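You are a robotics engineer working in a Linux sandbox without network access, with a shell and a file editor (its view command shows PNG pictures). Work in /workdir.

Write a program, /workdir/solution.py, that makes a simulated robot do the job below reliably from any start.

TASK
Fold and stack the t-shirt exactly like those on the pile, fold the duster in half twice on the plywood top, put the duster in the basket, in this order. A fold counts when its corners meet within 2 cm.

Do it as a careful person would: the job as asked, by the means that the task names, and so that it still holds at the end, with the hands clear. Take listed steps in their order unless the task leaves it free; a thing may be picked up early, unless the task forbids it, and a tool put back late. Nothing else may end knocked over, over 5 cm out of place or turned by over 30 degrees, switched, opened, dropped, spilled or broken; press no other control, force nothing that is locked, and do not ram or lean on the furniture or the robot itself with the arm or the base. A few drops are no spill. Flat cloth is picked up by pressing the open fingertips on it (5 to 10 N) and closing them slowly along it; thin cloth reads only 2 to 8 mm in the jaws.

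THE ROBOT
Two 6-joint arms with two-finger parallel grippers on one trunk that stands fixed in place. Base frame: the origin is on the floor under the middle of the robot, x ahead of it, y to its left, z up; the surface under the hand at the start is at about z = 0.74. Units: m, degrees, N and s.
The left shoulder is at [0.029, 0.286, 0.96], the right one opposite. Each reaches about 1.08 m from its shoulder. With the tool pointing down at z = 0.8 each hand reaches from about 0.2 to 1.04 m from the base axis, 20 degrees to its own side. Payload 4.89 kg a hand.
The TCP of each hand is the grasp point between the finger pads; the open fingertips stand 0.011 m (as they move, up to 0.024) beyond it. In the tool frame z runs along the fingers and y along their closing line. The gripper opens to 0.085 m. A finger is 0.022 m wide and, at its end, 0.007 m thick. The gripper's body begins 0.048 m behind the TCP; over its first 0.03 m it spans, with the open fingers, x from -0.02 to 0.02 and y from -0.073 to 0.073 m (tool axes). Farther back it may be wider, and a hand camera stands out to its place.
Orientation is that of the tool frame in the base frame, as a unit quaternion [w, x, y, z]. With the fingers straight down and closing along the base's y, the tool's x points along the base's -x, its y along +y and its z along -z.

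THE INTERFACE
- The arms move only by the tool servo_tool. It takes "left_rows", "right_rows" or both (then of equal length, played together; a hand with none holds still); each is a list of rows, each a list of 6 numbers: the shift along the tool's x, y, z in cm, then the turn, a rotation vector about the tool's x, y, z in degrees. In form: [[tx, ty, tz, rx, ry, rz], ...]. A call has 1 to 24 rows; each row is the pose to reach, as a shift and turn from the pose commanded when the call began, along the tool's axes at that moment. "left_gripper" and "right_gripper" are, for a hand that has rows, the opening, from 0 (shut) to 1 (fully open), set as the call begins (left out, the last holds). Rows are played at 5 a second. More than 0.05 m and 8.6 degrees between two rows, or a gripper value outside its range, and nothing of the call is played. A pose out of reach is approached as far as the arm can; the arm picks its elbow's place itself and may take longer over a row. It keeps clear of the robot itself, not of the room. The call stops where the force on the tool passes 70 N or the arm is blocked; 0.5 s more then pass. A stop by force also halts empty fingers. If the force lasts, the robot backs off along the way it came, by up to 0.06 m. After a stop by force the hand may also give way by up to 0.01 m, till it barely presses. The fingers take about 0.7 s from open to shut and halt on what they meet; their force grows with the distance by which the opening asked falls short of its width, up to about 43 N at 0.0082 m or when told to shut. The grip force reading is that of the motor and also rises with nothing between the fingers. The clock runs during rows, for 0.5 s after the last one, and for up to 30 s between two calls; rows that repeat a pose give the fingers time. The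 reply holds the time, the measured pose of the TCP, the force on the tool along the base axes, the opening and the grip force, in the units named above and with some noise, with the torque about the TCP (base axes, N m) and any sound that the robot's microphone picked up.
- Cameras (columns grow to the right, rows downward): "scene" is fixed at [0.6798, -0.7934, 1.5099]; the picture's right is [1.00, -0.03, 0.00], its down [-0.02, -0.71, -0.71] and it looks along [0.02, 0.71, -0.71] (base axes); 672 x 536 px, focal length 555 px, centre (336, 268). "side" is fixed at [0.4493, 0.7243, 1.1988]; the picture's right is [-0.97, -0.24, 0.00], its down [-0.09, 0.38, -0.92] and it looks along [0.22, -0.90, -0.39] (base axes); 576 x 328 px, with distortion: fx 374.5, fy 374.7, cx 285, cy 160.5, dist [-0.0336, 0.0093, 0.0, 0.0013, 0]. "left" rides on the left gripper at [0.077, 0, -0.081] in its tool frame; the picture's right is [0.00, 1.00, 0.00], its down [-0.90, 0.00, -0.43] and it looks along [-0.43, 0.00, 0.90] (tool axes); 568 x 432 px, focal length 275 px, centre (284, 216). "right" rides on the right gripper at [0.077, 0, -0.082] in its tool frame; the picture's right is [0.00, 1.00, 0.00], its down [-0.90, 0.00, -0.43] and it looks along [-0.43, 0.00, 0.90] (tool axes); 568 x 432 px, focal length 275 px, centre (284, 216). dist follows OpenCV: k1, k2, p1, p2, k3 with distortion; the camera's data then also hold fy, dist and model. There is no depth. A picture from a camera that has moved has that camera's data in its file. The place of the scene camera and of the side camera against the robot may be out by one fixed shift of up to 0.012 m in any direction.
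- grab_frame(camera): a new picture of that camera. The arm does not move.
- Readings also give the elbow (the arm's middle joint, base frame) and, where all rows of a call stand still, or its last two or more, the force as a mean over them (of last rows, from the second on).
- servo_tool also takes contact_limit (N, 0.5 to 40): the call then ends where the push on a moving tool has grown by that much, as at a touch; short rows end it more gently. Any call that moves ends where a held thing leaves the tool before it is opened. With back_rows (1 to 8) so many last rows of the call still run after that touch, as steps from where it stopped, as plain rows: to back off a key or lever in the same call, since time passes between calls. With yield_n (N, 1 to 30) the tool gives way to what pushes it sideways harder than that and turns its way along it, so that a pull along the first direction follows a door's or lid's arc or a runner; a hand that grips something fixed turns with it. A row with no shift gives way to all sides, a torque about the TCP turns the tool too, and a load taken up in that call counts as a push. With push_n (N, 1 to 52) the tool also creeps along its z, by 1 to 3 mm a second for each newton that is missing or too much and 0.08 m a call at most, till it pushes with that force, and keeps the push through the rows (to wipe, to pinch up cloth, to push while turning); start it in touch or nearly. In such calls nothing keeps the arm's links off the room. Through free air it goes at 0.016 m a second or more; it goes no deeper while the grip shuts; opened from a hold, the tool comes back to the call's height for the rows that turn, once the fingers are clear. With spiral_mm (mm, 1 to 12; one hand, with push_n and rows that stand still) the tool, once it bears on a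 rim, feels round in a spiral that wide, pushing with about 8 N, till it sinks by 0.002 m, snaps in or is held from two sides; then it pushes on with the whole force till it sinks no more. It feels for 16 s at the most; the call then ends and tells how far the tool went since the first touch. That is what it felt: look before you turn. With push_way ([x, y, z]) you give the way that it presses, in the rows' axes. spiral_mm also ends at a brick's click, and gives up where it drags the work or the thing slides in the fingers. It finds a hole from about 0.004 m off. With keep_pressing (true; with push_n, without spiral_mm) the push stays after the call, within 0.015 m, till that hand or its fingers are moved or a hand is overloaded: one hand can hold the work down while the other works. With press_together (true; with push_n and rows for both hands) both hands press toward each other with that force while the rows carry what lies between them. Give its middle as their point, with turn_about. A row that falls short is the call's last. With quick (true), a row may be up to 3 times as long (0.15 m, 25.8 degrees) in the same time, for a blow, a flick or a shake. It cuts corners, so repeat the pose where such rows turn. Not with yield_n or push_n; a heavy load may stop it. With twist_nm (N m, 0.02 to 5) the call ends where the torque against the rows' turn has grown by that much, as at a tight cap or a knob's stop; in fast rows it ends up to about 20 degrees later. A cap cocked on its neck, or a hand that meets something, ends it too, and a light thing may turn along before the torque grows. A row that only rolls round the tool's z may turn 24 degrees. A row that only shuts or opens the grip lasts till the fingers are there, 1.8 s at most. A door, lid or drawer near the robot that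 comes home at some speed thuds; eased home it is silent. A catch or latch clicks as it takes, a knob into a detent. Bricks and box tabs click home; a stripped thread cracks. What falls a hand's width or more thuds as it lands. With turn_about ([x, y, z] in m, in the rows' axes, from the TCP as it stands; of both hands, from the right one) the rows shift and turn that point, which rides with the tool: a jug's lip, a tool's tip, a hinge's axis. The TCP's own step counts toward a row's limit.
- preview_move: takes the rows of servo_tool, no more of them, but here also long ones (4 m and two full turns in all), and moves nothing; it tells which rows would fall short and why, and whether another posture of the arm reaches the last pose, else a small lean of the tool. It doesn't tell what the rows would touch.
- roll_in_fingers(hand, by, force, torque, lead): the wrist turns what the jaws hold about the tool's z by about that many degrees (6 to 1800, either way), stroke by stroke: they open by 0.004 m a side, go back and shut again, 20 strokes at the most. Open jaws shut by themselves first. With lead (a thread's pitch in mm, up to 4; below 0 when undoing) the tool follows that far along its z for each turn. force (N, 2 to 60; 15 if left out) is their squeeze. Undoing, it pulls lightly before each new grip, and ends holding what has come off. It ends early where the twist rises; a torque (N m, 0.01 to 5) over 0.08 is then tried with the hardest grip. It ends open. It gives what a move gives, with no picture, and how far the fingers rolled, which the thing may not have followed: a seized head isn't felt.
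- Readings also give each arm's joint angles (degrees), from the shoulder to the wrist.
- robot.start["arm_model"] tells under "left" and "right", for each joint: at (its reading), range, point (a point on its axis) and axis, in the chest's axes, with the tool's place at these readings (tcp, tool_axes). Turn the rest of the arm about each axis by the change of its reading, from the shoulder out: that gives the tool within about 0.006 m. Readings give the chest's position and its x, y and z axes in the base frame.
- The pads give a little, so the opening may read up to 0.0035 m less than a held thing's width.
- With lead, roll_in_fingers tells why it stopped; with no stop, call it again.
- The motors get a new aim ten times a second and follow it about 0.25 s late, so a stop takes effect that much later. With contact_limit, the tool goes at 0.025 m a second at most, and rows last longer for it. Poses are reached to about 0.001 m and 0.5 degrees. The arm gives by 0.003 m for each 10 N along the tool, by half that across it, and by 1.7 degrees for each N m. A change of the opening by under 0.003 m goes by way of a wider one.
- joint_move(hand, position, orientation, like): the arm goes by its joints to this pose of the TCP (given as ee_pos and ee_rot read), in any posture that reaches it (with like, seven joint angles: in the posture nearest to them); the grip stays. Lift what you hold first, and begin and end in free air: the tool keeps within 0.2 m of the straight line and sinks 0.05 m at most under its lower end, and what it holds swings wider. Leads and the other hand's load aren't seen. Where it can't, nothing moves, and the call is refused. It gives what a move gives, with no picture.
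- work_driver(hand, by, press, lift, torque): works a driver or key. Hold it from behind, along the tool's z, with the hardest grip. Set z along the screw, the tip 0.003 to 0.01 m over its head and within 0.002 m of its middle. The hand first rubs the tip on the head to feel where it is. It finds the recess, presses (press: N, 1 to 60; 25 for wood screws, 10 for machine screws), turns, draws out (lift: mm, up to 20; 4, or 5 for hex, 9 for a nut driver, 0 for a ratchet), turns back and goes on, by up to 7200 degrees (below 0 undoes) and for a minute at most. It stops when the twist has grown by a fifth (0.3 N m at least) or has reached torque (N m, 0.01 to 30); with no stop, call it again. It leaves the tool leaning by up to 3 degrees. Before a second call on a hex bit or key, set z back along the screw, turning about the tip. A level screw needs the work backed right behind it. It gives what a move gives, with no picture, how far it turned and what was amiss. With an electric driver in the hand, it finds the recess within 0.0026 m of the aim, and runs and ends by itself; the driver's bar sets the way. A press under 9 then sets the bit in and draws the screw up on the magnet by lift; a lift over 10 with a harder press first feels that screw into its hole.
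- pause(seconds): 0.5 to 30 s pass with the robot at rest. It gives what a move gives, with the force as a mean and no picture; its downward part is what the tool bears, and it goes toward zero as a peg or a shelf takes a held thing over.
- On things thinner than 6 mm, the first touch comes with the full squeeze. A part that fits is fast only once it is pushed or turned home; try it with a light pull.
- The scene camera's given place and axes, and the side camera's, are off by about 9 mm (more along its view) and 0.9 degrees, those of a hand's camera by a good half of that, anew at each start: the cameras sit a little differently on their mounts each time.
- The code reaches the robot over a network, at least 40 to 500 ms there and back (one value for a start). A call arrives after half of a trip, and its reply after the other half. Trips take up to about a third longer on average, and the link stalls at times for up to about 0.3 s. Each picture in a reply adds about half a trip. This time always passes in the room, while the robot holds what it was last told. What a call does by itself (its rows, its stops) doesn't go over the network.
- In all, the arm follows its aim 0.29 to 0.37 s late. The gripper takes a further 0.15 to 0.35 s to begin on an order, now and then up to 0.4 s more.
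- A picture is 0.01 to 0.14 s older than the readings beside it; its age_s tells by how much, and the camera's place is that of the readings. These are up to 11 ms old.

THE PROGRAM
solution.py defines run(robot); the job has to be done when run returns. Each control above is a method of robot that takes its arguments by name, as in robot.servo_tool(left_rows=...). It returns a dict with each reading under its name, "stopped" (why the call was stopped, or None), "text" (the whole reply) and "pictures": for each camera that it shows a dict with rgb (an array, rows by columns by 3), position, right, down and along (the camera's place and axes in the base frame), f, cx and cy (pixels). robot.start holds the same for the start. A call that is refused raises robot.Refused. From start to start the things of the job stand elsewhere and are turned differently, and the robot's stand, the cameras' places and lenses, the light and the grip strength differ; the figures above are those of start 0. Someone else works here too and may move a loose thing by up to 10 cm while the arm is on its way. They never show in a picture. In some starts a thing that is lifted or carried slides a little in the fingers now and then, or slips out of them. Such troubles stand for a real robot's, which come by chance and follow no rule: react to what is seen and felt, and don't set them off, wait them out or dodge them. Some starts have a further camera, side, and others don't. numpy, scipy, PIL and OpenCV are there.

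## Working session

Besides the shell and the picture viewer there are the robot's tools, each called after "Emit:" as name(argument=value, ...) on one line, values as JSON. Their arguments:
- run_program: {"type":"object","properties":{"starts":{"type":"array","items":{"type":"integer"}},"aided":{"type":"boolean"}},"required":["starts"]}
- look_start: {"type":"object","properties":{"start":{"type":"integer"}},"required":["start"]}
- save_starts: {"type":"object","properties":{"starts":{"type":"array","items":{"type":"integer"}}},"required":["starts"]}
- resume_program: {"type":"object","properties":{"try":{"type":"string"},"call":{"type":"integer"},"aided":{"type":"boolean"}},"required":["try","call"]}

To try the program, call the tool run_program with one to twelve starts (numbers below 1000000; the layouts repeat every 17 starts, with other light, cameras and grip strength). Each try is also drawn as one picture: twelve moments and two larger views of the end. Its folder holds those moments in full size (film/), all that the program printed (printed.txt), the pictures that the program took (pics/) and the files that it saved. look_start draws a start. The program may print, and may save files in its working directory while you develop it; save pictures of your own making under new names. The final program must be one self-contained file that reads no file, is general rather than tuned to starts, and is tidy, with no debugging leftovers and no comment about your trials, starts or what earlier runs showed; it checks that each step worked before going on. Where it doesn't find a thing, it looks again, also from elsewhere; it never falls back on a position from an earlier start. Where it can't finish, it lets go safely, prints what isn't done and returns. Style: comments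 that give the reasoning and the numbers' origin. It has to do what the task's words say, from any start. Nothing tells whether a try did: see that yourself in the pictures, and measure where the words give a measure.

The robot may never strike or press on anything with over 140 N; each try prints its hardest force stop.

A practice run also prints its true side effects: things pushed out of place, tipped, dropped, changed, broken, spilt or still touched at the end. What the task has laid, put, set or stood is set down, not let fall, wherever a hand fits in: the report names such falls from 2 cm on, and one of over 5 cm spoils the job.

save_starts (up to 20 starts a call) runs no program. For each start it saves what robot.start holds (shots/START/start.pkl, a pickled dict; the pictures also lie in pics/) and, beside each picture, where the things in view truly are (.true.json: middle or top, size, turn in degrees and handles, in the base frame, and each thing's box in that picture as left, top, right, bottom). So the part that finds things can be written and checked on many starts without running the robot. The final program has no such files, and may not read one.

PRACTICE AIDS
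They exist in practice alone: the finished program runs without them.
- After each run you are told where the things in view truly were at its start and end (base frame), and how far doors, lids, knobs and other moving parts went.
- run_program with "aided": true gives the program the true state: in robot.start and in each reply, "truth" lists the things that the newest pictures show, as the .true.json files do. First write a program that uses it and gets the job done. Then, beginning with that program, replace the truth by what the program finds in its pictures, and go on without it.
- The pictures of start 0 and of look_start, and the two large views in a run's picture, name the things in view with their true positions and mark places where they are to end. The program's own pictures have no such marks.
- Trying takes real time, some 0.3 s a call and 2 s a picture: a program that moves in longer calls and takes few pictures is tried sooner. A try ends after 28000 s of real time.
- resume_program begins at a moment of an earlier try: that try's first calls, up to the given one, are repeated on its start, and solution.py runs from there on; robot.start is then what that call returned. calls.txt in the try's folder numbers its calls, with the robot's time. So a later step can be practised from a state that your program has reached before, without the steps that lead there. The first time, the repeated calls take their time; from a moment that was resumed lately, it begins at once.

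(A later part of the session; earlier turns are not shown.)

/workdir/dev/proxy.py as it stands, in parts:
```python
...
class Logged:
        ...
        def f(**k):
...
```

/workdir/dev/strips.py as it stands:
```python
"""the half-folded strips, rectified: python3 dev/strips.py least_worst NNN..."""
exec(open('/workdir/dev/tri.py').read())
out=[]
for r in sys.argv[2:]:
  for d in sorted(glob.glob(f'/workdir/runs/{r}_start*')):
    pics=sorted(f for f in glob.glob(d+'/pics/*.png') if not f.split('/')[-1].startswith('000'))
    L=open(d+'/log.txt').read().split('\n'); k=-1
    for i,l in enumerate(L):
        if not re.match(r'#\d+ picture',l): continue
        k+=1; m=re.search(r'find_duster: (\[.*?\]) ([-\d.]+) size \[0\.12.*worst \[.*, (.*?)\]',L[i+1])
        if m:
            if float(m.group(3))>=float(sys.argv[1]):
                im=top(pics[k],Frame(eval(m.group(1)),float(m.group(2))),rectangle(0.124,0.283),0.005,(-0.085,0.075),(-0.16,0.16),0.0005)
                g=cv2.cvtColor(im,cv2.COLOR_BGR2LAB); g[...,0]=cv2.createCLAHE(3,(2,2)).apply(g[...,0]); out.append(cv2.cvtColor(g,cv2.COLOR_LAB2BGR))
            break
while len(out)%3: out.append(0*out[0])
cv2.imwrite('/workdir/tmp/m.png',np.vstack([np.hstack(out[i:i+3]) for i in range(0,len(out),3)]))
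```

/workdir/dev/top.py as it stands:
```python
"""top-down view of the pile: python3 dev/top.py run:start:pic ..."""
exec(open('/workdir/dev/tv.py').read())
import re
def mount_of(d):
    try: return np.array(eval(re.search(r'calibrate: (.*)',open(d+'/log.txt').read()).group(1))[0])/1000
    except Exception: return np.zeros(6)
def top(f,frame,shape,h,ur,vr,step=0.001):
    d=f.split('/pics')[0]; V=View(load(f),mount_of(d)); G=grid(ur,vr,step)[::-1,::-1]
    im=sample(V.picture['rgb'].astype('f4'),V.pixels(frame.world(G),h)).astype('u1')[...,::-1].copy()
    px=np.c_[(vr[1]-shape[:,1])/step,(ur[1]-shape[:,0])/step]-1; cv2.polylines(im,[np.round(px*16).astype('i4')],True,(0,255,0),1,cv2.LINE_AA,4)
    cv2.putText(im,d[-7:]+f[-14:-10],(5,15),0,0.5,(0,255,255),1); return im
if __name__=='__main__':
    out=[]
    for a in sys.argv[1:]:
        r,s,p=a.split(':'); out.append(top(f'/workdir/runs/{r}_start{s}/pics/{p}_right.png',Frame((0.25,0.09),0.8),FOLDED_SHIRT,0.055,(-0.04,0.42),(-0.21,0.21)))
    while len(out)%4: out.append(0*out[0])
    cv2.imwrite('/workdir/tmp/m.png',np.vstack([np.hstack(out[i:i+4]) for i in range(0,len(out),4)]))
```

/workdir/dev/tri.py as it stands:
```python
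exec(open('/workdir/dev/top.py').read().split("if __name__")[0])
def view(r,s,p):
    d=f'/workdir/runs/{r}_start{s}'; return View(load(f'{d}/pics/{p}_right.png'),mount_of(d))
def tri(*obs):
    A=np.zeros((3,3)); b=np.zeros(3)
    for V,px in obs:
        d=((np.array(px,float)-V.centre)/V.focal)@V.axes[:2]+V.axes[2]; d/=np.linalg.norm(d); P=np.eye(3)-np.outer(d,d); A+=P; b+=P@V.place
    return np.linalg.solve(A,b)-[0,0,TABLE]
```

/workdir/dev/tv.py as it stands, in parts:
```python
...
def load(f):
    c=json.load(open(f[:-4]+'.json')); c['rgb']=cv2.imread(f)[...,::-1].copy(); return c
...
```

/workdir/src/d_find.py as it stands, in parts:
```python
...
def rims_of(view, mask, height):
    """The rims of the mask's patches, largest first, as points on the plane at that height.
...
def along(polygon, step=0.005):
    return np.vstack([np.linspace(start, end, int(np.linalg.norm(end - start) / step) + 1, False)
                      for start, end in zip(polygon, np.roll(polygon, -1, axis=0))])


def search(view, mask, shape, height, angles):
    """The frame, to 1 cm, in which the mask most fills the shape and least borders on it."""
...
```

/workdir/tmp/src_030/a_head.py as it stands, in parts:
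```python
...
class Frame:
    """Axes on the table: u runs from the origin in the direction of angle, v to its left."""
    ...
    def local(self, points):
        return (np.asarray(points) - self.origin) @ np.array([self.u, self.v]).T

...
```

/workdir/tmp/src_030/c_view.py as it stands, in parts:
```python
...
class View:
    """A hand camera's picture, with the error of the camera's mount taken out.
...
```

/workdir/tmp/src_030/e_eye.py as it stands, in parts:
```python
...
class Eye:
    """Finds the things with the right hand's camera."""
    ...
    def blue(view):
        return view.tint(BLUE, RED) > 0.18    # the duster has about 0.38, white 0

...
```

```bash
cd /workdir; for d in runs/032_*; do echo == $d; grep -E "vary|pinch:|find_duster|!!" $d/log.txt | cut -c1-150; done; python3 dev/where.py 030 032 | tail -8; python3 dev/strips.py 0 032
```

```text
== runs/032_start496
vary 3.5 0.051 3
   pinch: [0.0853, 0.0035]
   find_duster: [0.797, 0.102] -3.2 size [0.249, 0.283] worst [0.003, 0.007, 0.009] gap 0.006
   pinch: [0.005, 0.0042]
      !! stopped in row 4 (left hand): the held thing left the tool; the commanded pose is now the measured one [4.7, 50.2, 0.0, 71.1, 121.0, 90.2, -8
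   pinch: [0.0029, 0.0026]
   find_duster: [0.595, -0.322] 54.6 size [0.124, 0.283] worst [0.005, 0.01, 0.014] gap 0.010
   pinch: [0.0031, 0.0016]
   pinch: [0.0056, 0.0023]
   pinch: [0.0034, 0.0023]
      !! et = self.step("fold the duster again", half, find_half, self.fold_again,
== runs/032_start497
vary -4.5 0.051 -3
   pinch: [0.0853, 0.0024]
   find_duster: [0.823, 0.065] 1.5 size [0.249, 0.283] worst [0.003, 0.008, 0.009] gap 0.011
   pinch: [0.0032, 0.0027]
   find_duster: [0.586, -0.319] 59.7 size [0.125, 0.283] worst [0.003, 0.005, 0.005] gap 0.000
   pinch: [0.0032, 0.0033]
   pinch: [0.0046, 0.0033]
   find_duster: [0.578, -0.296] -30.4 size [0.142, 0.125] worst [0.002, 0.007, 0.016] gap 0.006
   pinch: [0.0033, 0.0036]
   find_duster: [0.801, 0.077] 10.7 size [0.142, 0.125] worst [0.006, 0.018, 0.031] gap 0.030
== runs/032_start498
vary 3.5 0.051 -3
   pinch: [0.0854, 0.0033]
   find_duster: [0.828, 0.068] -4.4 size [0.248, 0.283] worst [0.003, 0.007, 0.008] gap 0.005
   pinch: [0.0024, 0.0023]
   find_duster: [0.586, -0.321] 58.9 size [0.124, 0.283] worst [0.003, 0.007, 0.008] gap 0.000
   pinch: [0.0066, 0.0036]
   find_duster: [0.58, -0.294] -31.2 size [0.142, 0.124] worst [0.001, 0.003, 0.005] gap 0.004
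   pinch: [0.0053, 0.0038]
   find_duster: [0.818, 0.075] -2.7 size [0.142, 0.124] worst [0.001, 0.004, 0.005] gap 0.008
== runs/032_start499
vary -4.5 0.051 3
   pinch: [0.0849, 0.0046]
   find_duster: [0.821, 0.067] -3.2 size [0.247, 0.284] worst [0.003, 0.008, 0.01] gap 0.012
   pinch: [0.0028, 0.0026]
   find_duster: [0.586, -0.319] 59.6 size [0.123, 0.284] worst [0.002, 0.005, 0.006] gap 0.001
   pinch: [0.0079, 0.0042]
   find_duster: [0.58, -0.294] -31.6 size [0.142, 0.123] worst [0.002, 0.003, 0.005] gap 0.008
   pinch: [0.0063, 0.0051]
   find_duster: [0.808, 0.072] -2.0 size [0.142, 0.123] worst [0.002, 0.003, 0.005] gap 0.008
== runs/032_start500
vary 5 0.051 0
   pinch: [0.0852, 0.0036]
   find_duster: [0.834, 0.076] -8.2 size [0.248, 0.283] worst [0.002, 0.007, 0.008] gap 0.007
   pinch: [0.0025, 0.0023]
   find_duster: [0.586, -0.32] 59.1 size [0.124, 0.283] worst [0.002, 0.006, 0.008] gap 0.002
   pinch: [0.006, 0.0032]
   find_duster: [0.582, -0.295] -29.3 size [0.141, 0.124] worst [0.002, 0.005, 0.006] gap 0.008
   pinch: [0.0051, 0.0038]
   find_duster: [0.826, 0.079] -4.9 size [0.141, 0.124] worst [0.001, 0.004, 0.005] gap 0.009
== runs/032_start501
vary -3 0.045 0
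   pinch: [0.085, 0.0067]
   find_duster: [0.854, 0.064] 2.4 size [0.248, 0.284] worst [0.002, 0.007, 0.009] gap 0.010
   pinch: [0.0027, 0.0027]
   find_duster: [0.588, -0.321] 59.7 size [0.124, 0.284] worst [0.003, 0.006, 0.009] gap 0.005
   pinch: [0.0031, 0.0055]
   pinch: [0.0052, 0.0028]
   find_duster: [0.575, -0.284] -18.7 size [0.142, 0.124] worst [0.003, 0.006, 0.009] gap 0.009
   pinch: [0.0022, 0.0042]
   find_duster: [0.838, 0.066] 5.3 size [0.142, 0.124] worst [0.003, 0.014, 0.025] gap 0.023
== runs/032_start502
vary 0 0.051 0
   pinch: [0.0852, 0.0022]
   find_duster: [0.808, 0.103] -3.2 size [0.25, 0.283] worst [0.003, 0.008, 0.009] gap 0.010
   pinch: [0.0033, 0.0025]
   find_duster: [0.588, -0.323] 59.0 size [0.125, 0.283] worst [0.002, 0.007, 0.008] gap 0.001
   pinch: [0.0061, 0.0036]
   find_duster: [0.578, -0.295] -33.0 size [0.142, 0.125] worst [0.002, 0.003, 0.004] gap 0.008
   pinch: [0.0059, 0.004]
   find_duster: [0.798, 0.099] -2.6 size [0.142, 0.125] worst [0.001, 0.004, 0.006] gap 0.010
== runs/032_start503
vary 3.5 0.056 0
   pinch: [0.0852, 0.0039]
   find_duster: [0.829, 0.07] 5.0 size [0.248, 0.283] worst [0.003, 0.007, 0.008] gap 0.007
   pinch: [0.0027, 0.003]
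   find_duster: [0.588, -0.32] 59.4 size [0.124, 0.283] worst [0.002, 0.004, 0.006] gap 0.001
   pinch: [0.0065, 0.0065]
   find_duster: [0.581, -0.294] -30.6 size [0.141, 0.124] worst [0.002, 0.004, 0.006] gap 0.010
   pinch: [0.0057, 0.0043]
   find_duster: [0.818, 0.068] 4.8 size [0.141, 0.124] worst [0.002, 0.003, 0.006] gap 0.010
030_start474 15 [[1.5, 124.8], [-0.7, -116.5]] ['0.0022', '0.0031'] [-0.1, 0.0] [0.004, 0.006, 0.017] -0.3
032_start497 4 [[-1.9, 124.1], [-4.1, -116.0]] ['0.0032', '0.0027'] [-0.4, -0.6] [0.003, 0.005, 0.005] -0.5
032_start498 5 [[4.3, 123.6], [3.3, -116.0]] ['0.0024', '0.0023'] [0.3, 0.2] [0.003, 0.007, 0.008] -0.3
032_start499 6 [[-2.9, 123.2], [-3.2, -115.2]] ['0.0028', '0.0026'] [0.2, -0.5] [0.002, 0.005, 0.006] -0.2
032_start500 7 [[7.0, 124.9], [4.2, -115.6]] ['0.0025', '0.0023'] [0.2, -0.1] [0.002, 0.006, 0.008] -0.5
032_start501 8 [[-1.9, 124.2], [-3.5, -116.0]] ['0.0027', '0.0027'] [1.1, 0.2] [0.003, 0.006, 0.009] -0.1
032_start502 9 [[1.9, 124.5], [1.3, -115.9]] ['0.0033', '0.0025'] [0.2, -0.6] [0.002, 0.007, 0.008] -0.2
032_start503 10 [[3.7, 124.2], [4.0, -114.7]] ['0.0027', '0.003'] [0.3, -0.1] [0.002, 0.004, 0.006] 0.0
```

View /workdir/tmp/m.png

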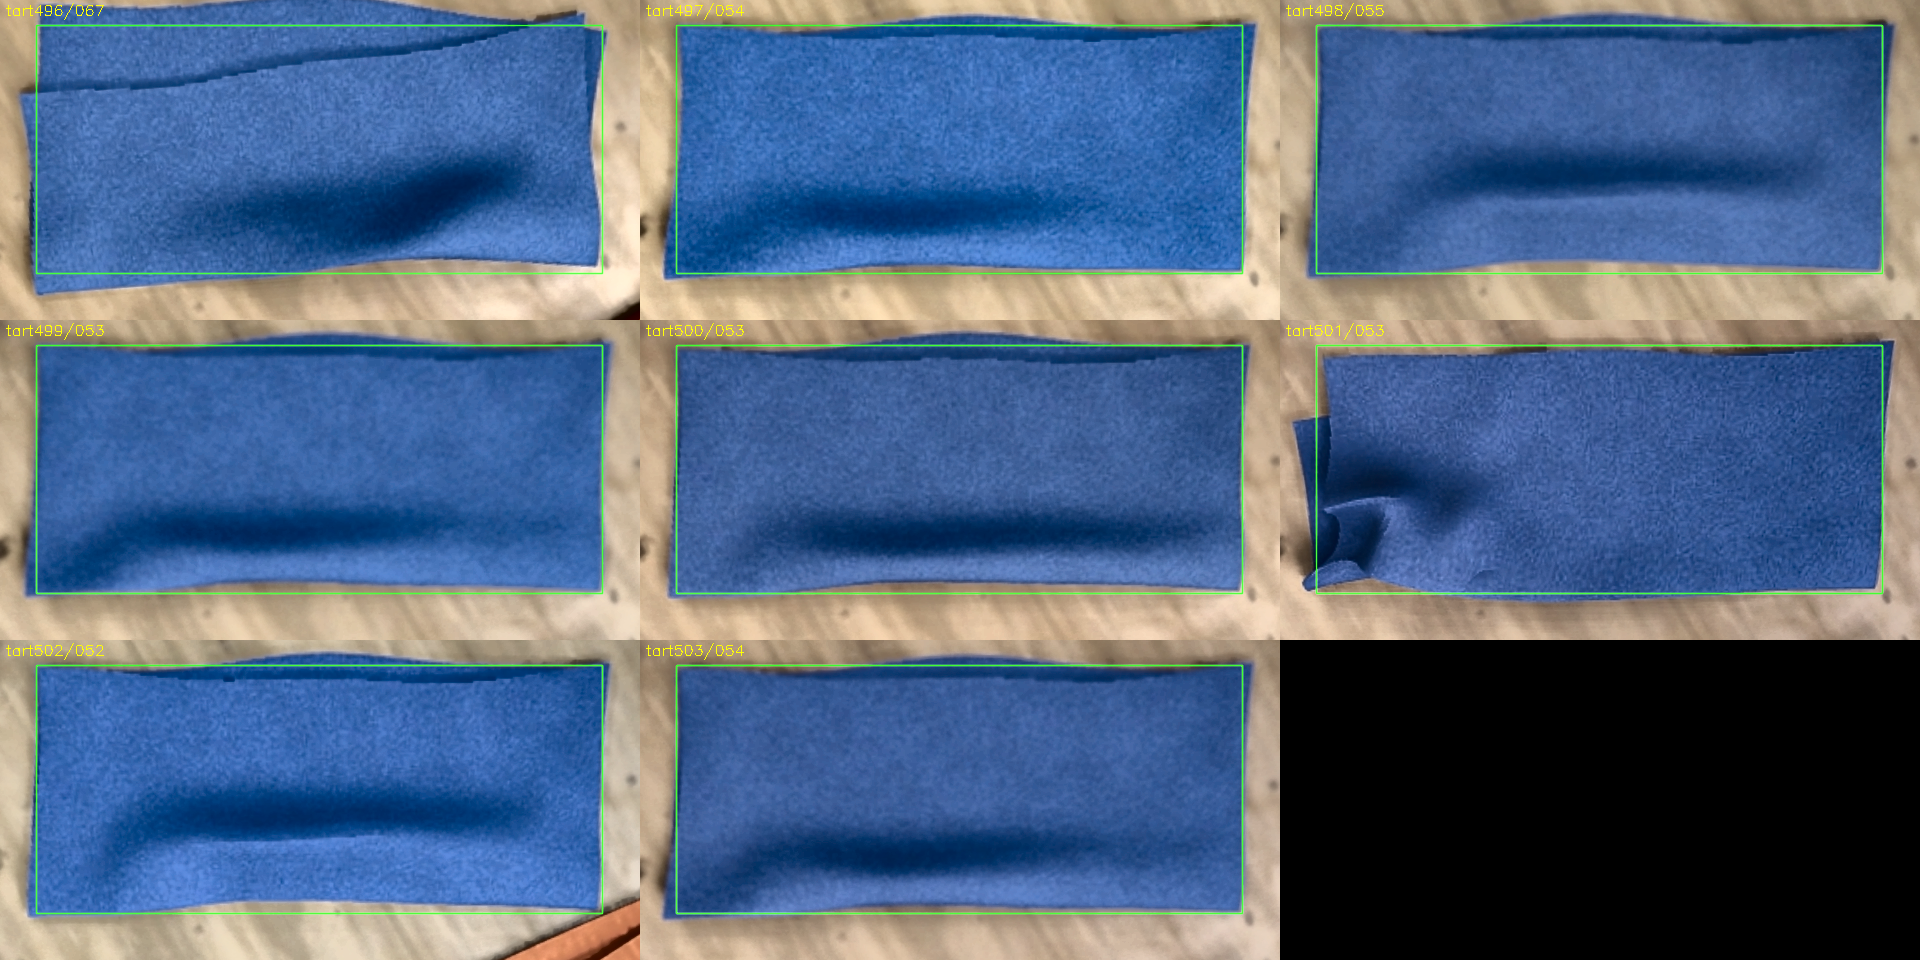

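```bash
cd /workdir && awk '/size \[0.24|size \[0.25/{p=1} /size \[0.12/{if(p)exit} p' runs/032_start496/log.txt | grep -v picture | sed -E 's/\[[0-9]+s t=/[t=/' | cut -c1-200; grep calibrate: runs/032_start*/log.txt; echo; awk '/size \[0.12/{p=1} p' runs/032_start497/log.txt | head -24 | cut -c1-170
```

```text
   find_duster: [0.797, 0.102] -3.2 size [0.249, 0.283] worst [0.003, 0.007, 0.009] gap 0.006
#24 [t=62.4] fold_once/pick_up/go | l [0.635, 0.272, 1.005] F[0.4, -0.2, -0.2] o0.0853 | r [0.769, 0.018, 1.027] F[1.0, 0.6, 0.3] o0.085
#25 [t=67.4] fold_once/pick_up/go | l [0.808, 0.225, 0.854] F[-0.3, 0.2, 0.4] o0.0853 | r [0.794, -0.015, 0.855] F[-0.3, -0.1, -0.8] o0.085
   has_moved: False
#27 [t=69.6] new/pinch/go | l [0.808, 0.226, 0.778] F[0.2, -0.4, 0.7] o0.0511 | r [0.795, -0.014, 0.779] F[-0.1, 0.4, -1.0] o0.051
#28 [t=71.2] pick_up/new/pinch push | l [0.808, 0.225, 0.766] F[-1.5, 0.1, 9.4] o0.0522 | r [0.794, -0.015, 0.766] F[-1.0, -0.7, 9.8] o0.0515
#29 [t=73.7] new/pinch/slide_fingers push | l [0.808, 0.226, 0.77] F[0.1, -0.4, 7.2] o0.0253 | r [0.794, -0.015, 0.77] F[-0.7, 1.3, 7.3] o0.0234
#30 [t=79.7] new/pinch/slide_fingers shut | l [0.808, 0.225, 0.77] F[0.4, -0.4, 7.3] o0.005 | r [0.794, -0.015, 0.77] F[0.2, 2.2, 9.4] o0.0042
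   pinch: [0.005, 0.0042]
#31 [t=81.0] pick_up/carry/go | l [0.807, 0.225, 0.786] F[0.2, 0.1, -1.4] o0.0 | r [0.794, -0.015, 0.784] F[-0.3, -0.8, -0.3] o0.0026
      !! stopped in row 4 (left hand): the held thing left the tool; the commanded pose is now the measured one [4.7, 50.2, 0.0, 71.1, 121.0, 90.2, -88.3] [19.7, 59.3, 0.0, 53.3, 112.5, 89.9, 112.7]
#32 [t=82.7] fold_once/pick_up/go | l [0.809, 0.225, 0.77] F[-0.5, 0.5, 1.8] o0.0 | r [0.794, -0.015, 0.77] F[-0.3, -0.4, 3.9] o0.0026
#33 [t=84.3] pick_up/undo_pinch/slide_fingers push | l [0.809, 0.225, 0.77] F[-0.1, 0.2, 6.5] o0.0176
#34 [t=85.9] pick_up/undo_pinch/slide_fingers push | l [0.809, 0.225, 0.769] F[-0.5, -0.4, 6.6] o0.0311
#35 [t=87.6] pick_up/undo_pinch/slide_fingers push | l [0.809, 0.226, 0.768] F[-0.6, 0.4, 6.2] o0.0408
#36 [t=89.2] pick_up/undo_pinch/slide_fingers push | l [0.809, 0.225, 0.766] F[-0.3, -0.4, 7.0] o0.0516
#37 [t=90.4] pick_up/undo_pinch/go | l [0.809, 0.224, 0.787] F[-0.2, 0.1, -0.2] o0.0509
#38 [t=92.1] new/pinch/go | l [0.808, 0.225, 0.776] F[-0.2, -0.1, -0.1] o0.0509
#39 [t=93.7] pick_up/new/pinch push | l [0.808, 0.225, 0.766] F[-0.9, 0.1, 9.2] o0.0514
#40 [t=95.3] new/pinch/slide_fingers push | l [0.808, 0.225, 0.769] F[-0.2, -1.1, 7.5] o0.0258
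#41 [t=101.4] new/pinch/slide_fingers shut | l [0.808, 0.225, 0.77] F[-0.5, -1.4, 6.9] o0.0029
   pinch: [0.0029, 0.0026]
#42 [t=103.2] pick_up/carry/go | l [0.807, 0.226, 0.802] F[0.7, -0.2, -0.1] o0.0029 | r [0.793, -0.015, 0.806] F[-0.3, 0.0, -0.1] o0.0026
#43 [t=105.5] pick_up/carry/go | l [0.775, 0.227, 0.993] F[-0.7, 0.1, -0.1] o0.0029 | r [0.763, -0.013, 0.995] F[-0.4, -0.2, -0.6] o0.0026
#44 [t=108.5] fold_once/carry/go | l [0.596, -0.052, 0.99] F[0.0, -0.7, 0.5] o0.0029 | r [0.774, -0.215, 0.995] F[0.2, -0.4, -0.1] o0.0026
#45 [t=111.3] draw_down/carry/go | l [0.564, -0.111, 0.9] F[0.7, 0.2, -0.4] o0.0029 | r [0.775, -0.231, 0.905] F[-0.2, -0.8, 0.2] o0.0026
#46 [t=115.2] draw_down/carry/go | l [0.456, -0.304, 0.77] F[0.0, 0.6, 0.0] o0.0029 | r [0.664, -0.424, 0.776] F[0.4, 0.6, 0.0] o0.0026
#47 [t=117.2] lay/let_go/go | l [0.456, -0.303, 0.77] F[1.1, 0.0, 0.0] o0.0277 | r [0.664, -0.424, 0.776] F[-0.8, 0.7, -0.1] o0.0284
#48 [t=119.0] lay/let_go/go | l [0.441, -0.324, 0.892] F[-0.5, 0.2, 0.6] o0.0277 | r [0.652, -0.446, 0.896] F[0.0, -0.2, 0.1] o0.0284
runs/032_start496/log.txt:   calibrate: ([5.2, -3.0, 3.6, -5.8, 7.2, -14.4], 0.137)
runs/032_start497/log.txt:   calibrate: ([-6.4, -1.1, 7.2, 6.3, -8.5, -9.8], 0.138)
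runs/032_start498/log.txt:   calibrate: ([-2.0, -0.3, -0.9, -5.0, 0.2, -1.1], 0.148)
runs/032_start499/log.txt:   calibrate: ([5.3, -0.4, -4.8, 3.9, -3.8, -0.6], 0.133)
runs/032_start500/log.txt:   calibrate: ([0.7, -1.1, -1.2, 2.5, 7.6, 1.4], 0.16)
runs/032_start501/log.txt:   calibrate: ([3.0, 2.2, 11.5, 6.3, 10.8, -2.1], 0.156)
runs/032_start502/log.txt:   calibrate: ([-4.2, -1.6, 5.1, -4.2, 0.5, -14.5], 0.106)
runs/032_start503/log.txt:   calibrate: ([-3.4, 5.5, 0.9, -12.1, 4.2, 0.7], 0.146)

   find_duster: [0.586, -0.319] 59.7 size [0.125, 0.283] worst [0.003, 0.005, 0.005] gap 0.000
#40 [551s t=118.7] fold_again/pick_up/go | l [0.603, -0.281, 0.853] F[0.3, 0.8, -0.5] o0.0855 | r [0.558, -0.363, 0.851] F[0.4, 0.4, 0.2] o0.0852
#41 picture right
   has_moved: False
#42 [558s t=121.3] new/pinch/go | l [0.603, -0.282, 0.775] F[0.8, 0.1, -0.4] o0.0505 | r [0.556, -0.362, 0.774] F[-0.2, 0.7, -0.4] o0.0503
#43 [568s t=123.1] pick_up/new/pinch push | l [0.605, -0.281, 0.764] F[-1.2, 1.0, 8.0] o0.0507 | r [0.557, -0.362, 0.763] F[-1.8, 0.8, 4.7] o0.0503
#44 [577s t=124.5] pick_up/new/pinch push | l [0.605, -0.281, 0.764] F[-1.0, 0.1, 8.8] o0.0507 | r [0.557, -0.363, 0.763] F[-0.7, 0.9, 7.0] o0.0508
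#45 [590s t=127.2] new/pinch/slide_fingers push | l [0.605, -0.282, 0.767] F[-1.4, 0.8, 6.5] o0.0251 | r [0.558, -0.363, 0.766] F[1.0, 0.6, 6.4] o0.0232
#46 [625s t=133.4] new/pinch/slide_fingers shut | l [0.605, -0.282, 0.767] F[-0.2, -0.3, 6.6] o0.0032 | r [0.558, -0.363, 0.766] F[-3.4, -0.3, 13.1] o0.0033
   pinch: [0.0032, 0.0033]
#47 [638s t=135.2] pick_up/undo_pinch/slide_fingers push | l [0.606, -0.281, 0.767] F[-0.5, -0.8, 6.3] o0.0172
#48 [651s t=137.0] pick_up/undo_pinch/slide_fingers push | l [0.606, -0.282, 0.766] F[-0.3, 1.2, 6.4] o0.0305
#49 [662s t=138.9] pick_up/undo_pinch/slide_fingers push | l [0.605, -0.282, 0.765] F[-0.1, 0.4, 6.3] o0.0408
#50 [675s t=140.7] pick_up/undo_pinch/slide_fingers push | l [0.605, -0.282, 0.763] F[0.2, 1.0, 8.5] o0.0501
#51 [683s t=142.1] pick_up/undo_pinch/go | l [0.606, -0.283, 0.787] F[-0.4, 0.2, 0.0] o0.0499
#52 [693s t=143.9] new/pinch/go | l [0.606, -0.282, 0.776] F[-0.3, -0.5, 0.2] o0.0499
#53 [703s t=145.8] pick_up/new/pinch push | l [0.605, -0.282, 0.764] F[0.1, 1.9, 8.8] o0.0502
#54 [711s t=147.2] pick_up/new/pinch push | l [0.605, -0.282, 0.764] F[0.0, 1.3, 7.0] o0.0499
#55 [727s t=149.6] new/pinch/slide_fingers push | l [0.605, -0.282, 0.767] F[1.5, -2.7, 6.1] o0.0246
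#56 [771s t=155.9] new/pinch/slide_fingers shut | l [0.605, -0.282, 0.767] F[1.2, -0.6, 5.8] o0.0046
   pinch: [0.0046, 0.0033]
#57 [787s t=157.9] pick_up/carry/go | l [0.609, -0.285, 0.799] F[-0.2, -1.3, 0.2] o0.004 | r [0.563, -0.365, 0.802] F[0.8, 0.3, -0.3] o0.0033
#58 [803s t=159.7] pick_up/carry/go | l [0.636, -0.3, 0.879] F[0.4, 0.2, 0.2] o0.004 | r [0.593, -0.381, 0.88] F[-0.1, 0.7, 0.8] o0.0033
#59 [832s t=163.2] draw_down/carry/go | l [0.774, -0.317, 0.913] F[-0.9, 0.5, -0.2] o0.004 | r [0.734, -0.403, 0.919] F[0.8, 1.0, -0.1] o0.0033
```

```bash
cd /workdir && cat > dev/where2.py <<'EOF'
"""second-fold pinch positions in the strip's own frame: python3 dev/where2.py NNN..."""
exec(open('/workdir/dev/tri.py').read())
ref=None
for d in [d for r in sys.argv[1:] for d in sorted(glob.glob(f'/workdir/runs/{r}_start*'))]:
    pics=sorted(f for f in glob.glob(d+'/pics/*.png') if not f.split('/')[-1].startswith('000'))
    L=open(d+'/log.txt').read().split('\n'); k=-1; F=None; o=None; gap=''
    for i,l in enumerate(L):
        if re.match(r'#\d+ picture',l):
            k+=1; m=re.search(r'find_duster: (\[.*?\]) ([-\d.]+) size \[(0\.14|0\.12).*worst (\[.*)',L[i+1])
            if m and m.group(3)=='0.12' and F is None:
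                V=View(load(pics[k]),mount_of(d)); rim=rims_of(V,Eye.blue(V),0.007)[0][0]; F=Frame(eval(m.group(1)),float(m.group(2))); w=m.group(4)
                if ref is None: ref=F.local(rim); tree=cKDTree(along(ref,0.0003))
                x=least_squares(lambda t:tree.query(Frame(t[:2],100*t[2]).local(rim))[0],np.r_[F.origin,F.angle/100],x_scale=0.001,method='lm').x
                G=Frame(x[:2],100*x[2]-90); last=None
            elif m and m.group(3)=='0.14': gap=m.group(4); break
        if F is not None and o is None and ' shut ' in l:
            P=np.array([eval(p) for p in re.findall(r'[lr] (\[[^]]*\]) F',l)]); o=re.findall(r'o(0\.\d+)',l)
            w0=re.findall(r'o(0\.\d+)',L[i-2])
    if o and len(P)==2: print(d[-12:],np.round(1000*G.local(P[:,:2]),1).tolist(),w0[0][:5],o,w.split(']')[0][-5:],gap)
EOF
python3 dev/where2.py 030 029 026 025 024 027 028 031 032 2>&1 | tail -60
```

```text
030_start442 [[0.5, 42.2], [-0.8, -51.6]] 0.050 ['0.0075', '0.0034'] 0.007 [0.001, 0.004, 0.005] gap 0.008
030_start443 [[0.8, 42.3], [-0.3, -49.8]] 0.050 ['0.0065', '0.007'] 0.008 [0.002, 0.003, 0.004] gap 0.006
030_start450 [[1.2, 41.9], [0.2, -50.5]] 0.050 ['0.007', '0.0065'] 0.005 [0.002, 0.004, 0.006] gap 0.003
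030_start474 [[3.2, 42.2], [3.6, -52.4]] 0.050 ['0.0061', '0.0035'] 0.017 [0.001, 0.003, 0.006] gap 0.004
029_start440 [[1.0, 41.5], [0.0, -50.6]] 0.050 ['0.0079', '0.0053'] 0.006 [0.002, 0.004, 0.006] gap 0.008
029_start441 [[1.8, 40.5], [4.6, -52.6]] 0.050 ['0.0063', '0.0062']  0.02 [0.002, 0.004, 0.008] gap 0.004
029_start457 [[1.1, 41.9], [0.2, -51.1]] 0.051 ['0.0068', '0.004'] 0.006 [0.002, 0.005, 0.006] gap 0.008
029_start458 [[0.7, 42.4], [0.7, -50.6]] 0.051 ['0.0069', '0.0066'] 0.007 [0.002, 0.006, 0.009] gap 0.008
026_start416 [[0.2, 40.7], [-0.4, -53.5]] 0.050 ['0.0067', '0.0039'] 0.006 [0.001, 0.004, 0.007] gap 0.011
026_start417 [[-0.2, 43.4], [0.5, -46.7]] 0.050 ['0.0057', '0.0044'] 0.007 [0.002, 0.005, 0.007] gap 0.008
026_start418 [[1.5, 42.9], [1.2, -55.7]] 0.050 ['0.0079', '0.0052'] 0.007 [0.002, 0.004, 0.006] gap 0.010
026_start419 [[0.3, 42.3], [0.1, -46.9]] 0.050 ['0.0072', '0.0049'] 0.007 [0.001, 0.003, 0.005] gap 0.008
025_start412 [[0.5, 41.8], [0.8, -38.5]] 0.050 ['0.0073', '0.0033'] 0.007 [0.002, 0.004, 0.005] gap 0.005
025_start413 [[-0.6, 41.8], [-1.0, -40.3]] 0.050 ['0.0073', '0.0042'] 0.006 [0.002, 0.004, 0.007] gap 0.011
025_start414 [[1.7, 41.8], [0.4, -39.0]] 0.050 ['0.007', '0.0057'] 0.009 [0.004, 0.009, 0.015] gap 0.007
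025_start415 [[-0.0, 41.9], [-0.6, -39.7]] 0.050 ['0.0047', '0.0047'] 0.008 [0.002, 0.004, 0.005] gap 0.007
024_start408 [[-0.6, 42.0], [-0.4, -40.3]] 0.050 ['0.0027', '0.0024'] 0.007 [0.004, 0.007, 0.008] gap 0.020
024_start409 [[0.8, 45.9], [0.7, -37.9]] 0.051 ['0.0071', '0.0042'] 0.006 [0.001, 0.007, 0.011] gap 0.019
024_start410 [[0.4, 41.9], [1.7, -41.3]] 0.050 ['0.0051', '0.0047'] 0.005 [0.002, 0.005, 0.01] gap 0.006
024_start411 [[0.6, 40.5], [1.0, -43.4]] 0.050 ['0.0063', '0.0048'] 0.006 [0.002, 0.004, 0.007] gap 0.011
027_start420 [[1.4, 41.8], [2.8, -50.4]] 0.050 ['0.0072', '0.0046'] 0.006 [0.002, 0.005, 0.007] gap 0.004
027_start421 [[1.7, 43.0], [6.5, -51.7]] 0.050 ['0.0079', '0.0043'] 0.007 [0.002, 0.003, 0.006] gap 0.009
027_start422 [[0.0, 41.6], [8.2, -52.5]] 0.050 ['0.0058', '0.0038'] 0.006 [0.003, 0.008, 0.01] gap 0.017
027_start423 [[2.0, 42.9], [12.1, -52.7]] 0.05 ['0.0055', '0.0052'] 0.009 [0.005, 0.019, 0.029] gap 0.037
028_start422 [[1.0, 42.1], [10.6, -49.6]] 0.050 ['0.0067', '0.0064'] 0.007 [0.003, 0.009, 0.015] gap 0.014
028_start423 [[1.0, 42.1], [15.6, -52.1]] 0.050 ['0.0063', '0.006'] 0.021 [0.005, 0.01, 0.015] gap 0.020
028_start424 [[1.7, 42.1], [10.0, -50.1]] 0.050 ['0.0071', '0.0046'] 0.015 [0.003, 0.006, 0.008] gap 0.009
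028_start425 [[1.2, 42.6], [10.8, -50.0]] 0.050 ['0.0072', '0.0036'] 0.006 [0.005, 0.01, 0.012] gap 0.022
031_start476 [[0.1, 42.9], [0.8, -51.8]] 0.049 ['0.0059', '0.0039'] 0.006 [0.002, 0.005, 0.008] gap 0.009
031_start477 [[2.7, 44.2], [3.4, -49.9]] 0.050 ['0.0042', '0.0051'] 0.026 [0.004, 0.007, 0.011] gap 0.013
031_start478 [[-4.6, 47.8], [-4.4, -54.2]] 0.050 ['0.0025', '0.0115'] 0.019 
031_start481 [[-0.8, 42.5], [2.1, -49.2]] 0.050 ['0.0071', '0.0039'] 0.015 [0.002, 0.008, 0.01] gap 0.017
031_start484 [[-1.0, 40.5], [-0.3, -51.8]] 0.050 ['0.0052', '0.0029'] 0.009 [0.001, 0.005, 0.008] gap 0.003
031_start485 [[0.2, 41.4], [0.8, -51.4]] 0.050 ['0.0072', '0.004'] 0.007 [0.001, 0.004, 0.005] gap 0.007
031_start488 [[2.5, 43.6], [3.0, -48.9]] 0.050 ['0.0026', '0.0034'] 0.023 
031_start489 [[-3.6, 41.9], [-3.8, -50.9]] 0.050 ['0.0048', '0.0034'] 0.012 [0.002, 0.004, 0.007] gap 0.004
032_start496 [[6.6, 48.2], [4.7, -58.6]] 0.050 ['0.0031', '0.0016'] 0.014 
032_start497 [[-3.0, 42.0], [-2.3, -51.6]] 0.050 ['0.0032', '0.0033'] 0.005 [0.002, 0.007, 0.016] gap 0.006
032_start498 [[-2.8, 42.3], [-3.0, -50.1]] 0.050 ['0.0066', '0.0036'] 0.008 [0.001, 0.003, 0.005] gap 0.004
032_start499 [[4.3, 42.2], [3.8, -51.0]] 0.050 ['0.0079', '0.0042'] 0.006 [0.002, 0.003, 0.005] gap 0.008
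032_start500 [[0.6, 42.5], [0.5, -49.4]] 0.050 ['0.006', '0.0032'] 0.008 [0.002, 0.005, 0.006] gap 0.008
032_start501 [[2.3, 37.1], [2.2, -54.9]] 0.050 ['0.0031', '0.0055'] 0.009 [0.003, 0.006, 0.009] gap 0.009
032_start502 [[1.4, 41.3], [0.2, -50.3]] 0.050 ['0.0061', '0.0036'] 0.008 [0.002, 0.003, 0.004] gap 0.008
032_start503 [[0.8, 42.8], [0.9, -51.3]] 0.050 ['0.0065', '0.0065'] 0.006 [0.002, 0.004, 0.006] gap 0.010
```

```bash
cd /workdir; ls; ls src dev; wc -l src/*
```

```text
__pycache__
dev
pics
runs
shots
solution.py
src
start0
tmp
dev:
allpics.py
brief.sh
build.sh
cg.py
corner.py
crop.py
e1.py
e10.py
e11.py
e12.py
e13.py
e14.py
e15.py
e2.py
e3.py
e4.py
e5.py
e5_good_shirt.py
e6.py
e7.py
e8.py
e9.py
edge.py
flat.py
gap.py
lib0.py
lib1.py
lift.py
lift2.py
low.py
m6.py
m7.py
m8.py
mock.py
mont.py
ortho.py
peek.py
pics.py
pk.py
proxy.py
quads.py
shape.py
snaps.py
stk.py
strips.py
survey.py
t1.py
t2.py
t3.py
t4.py
tips.py
top.py
tri.py
tv.py
vary.py
watch.py
where.py
where2.py

src:
a_head.py
b_arms.py
c_view.py
d_find.py
e_eye.py
f_job.py
   66 src/a_head.py
  197 src/b_arms.py
  109 src/c_view.py
  106 src/d_find.py
  180 src/e_eye.py
  401 src/f_job.py
 1059 total
```

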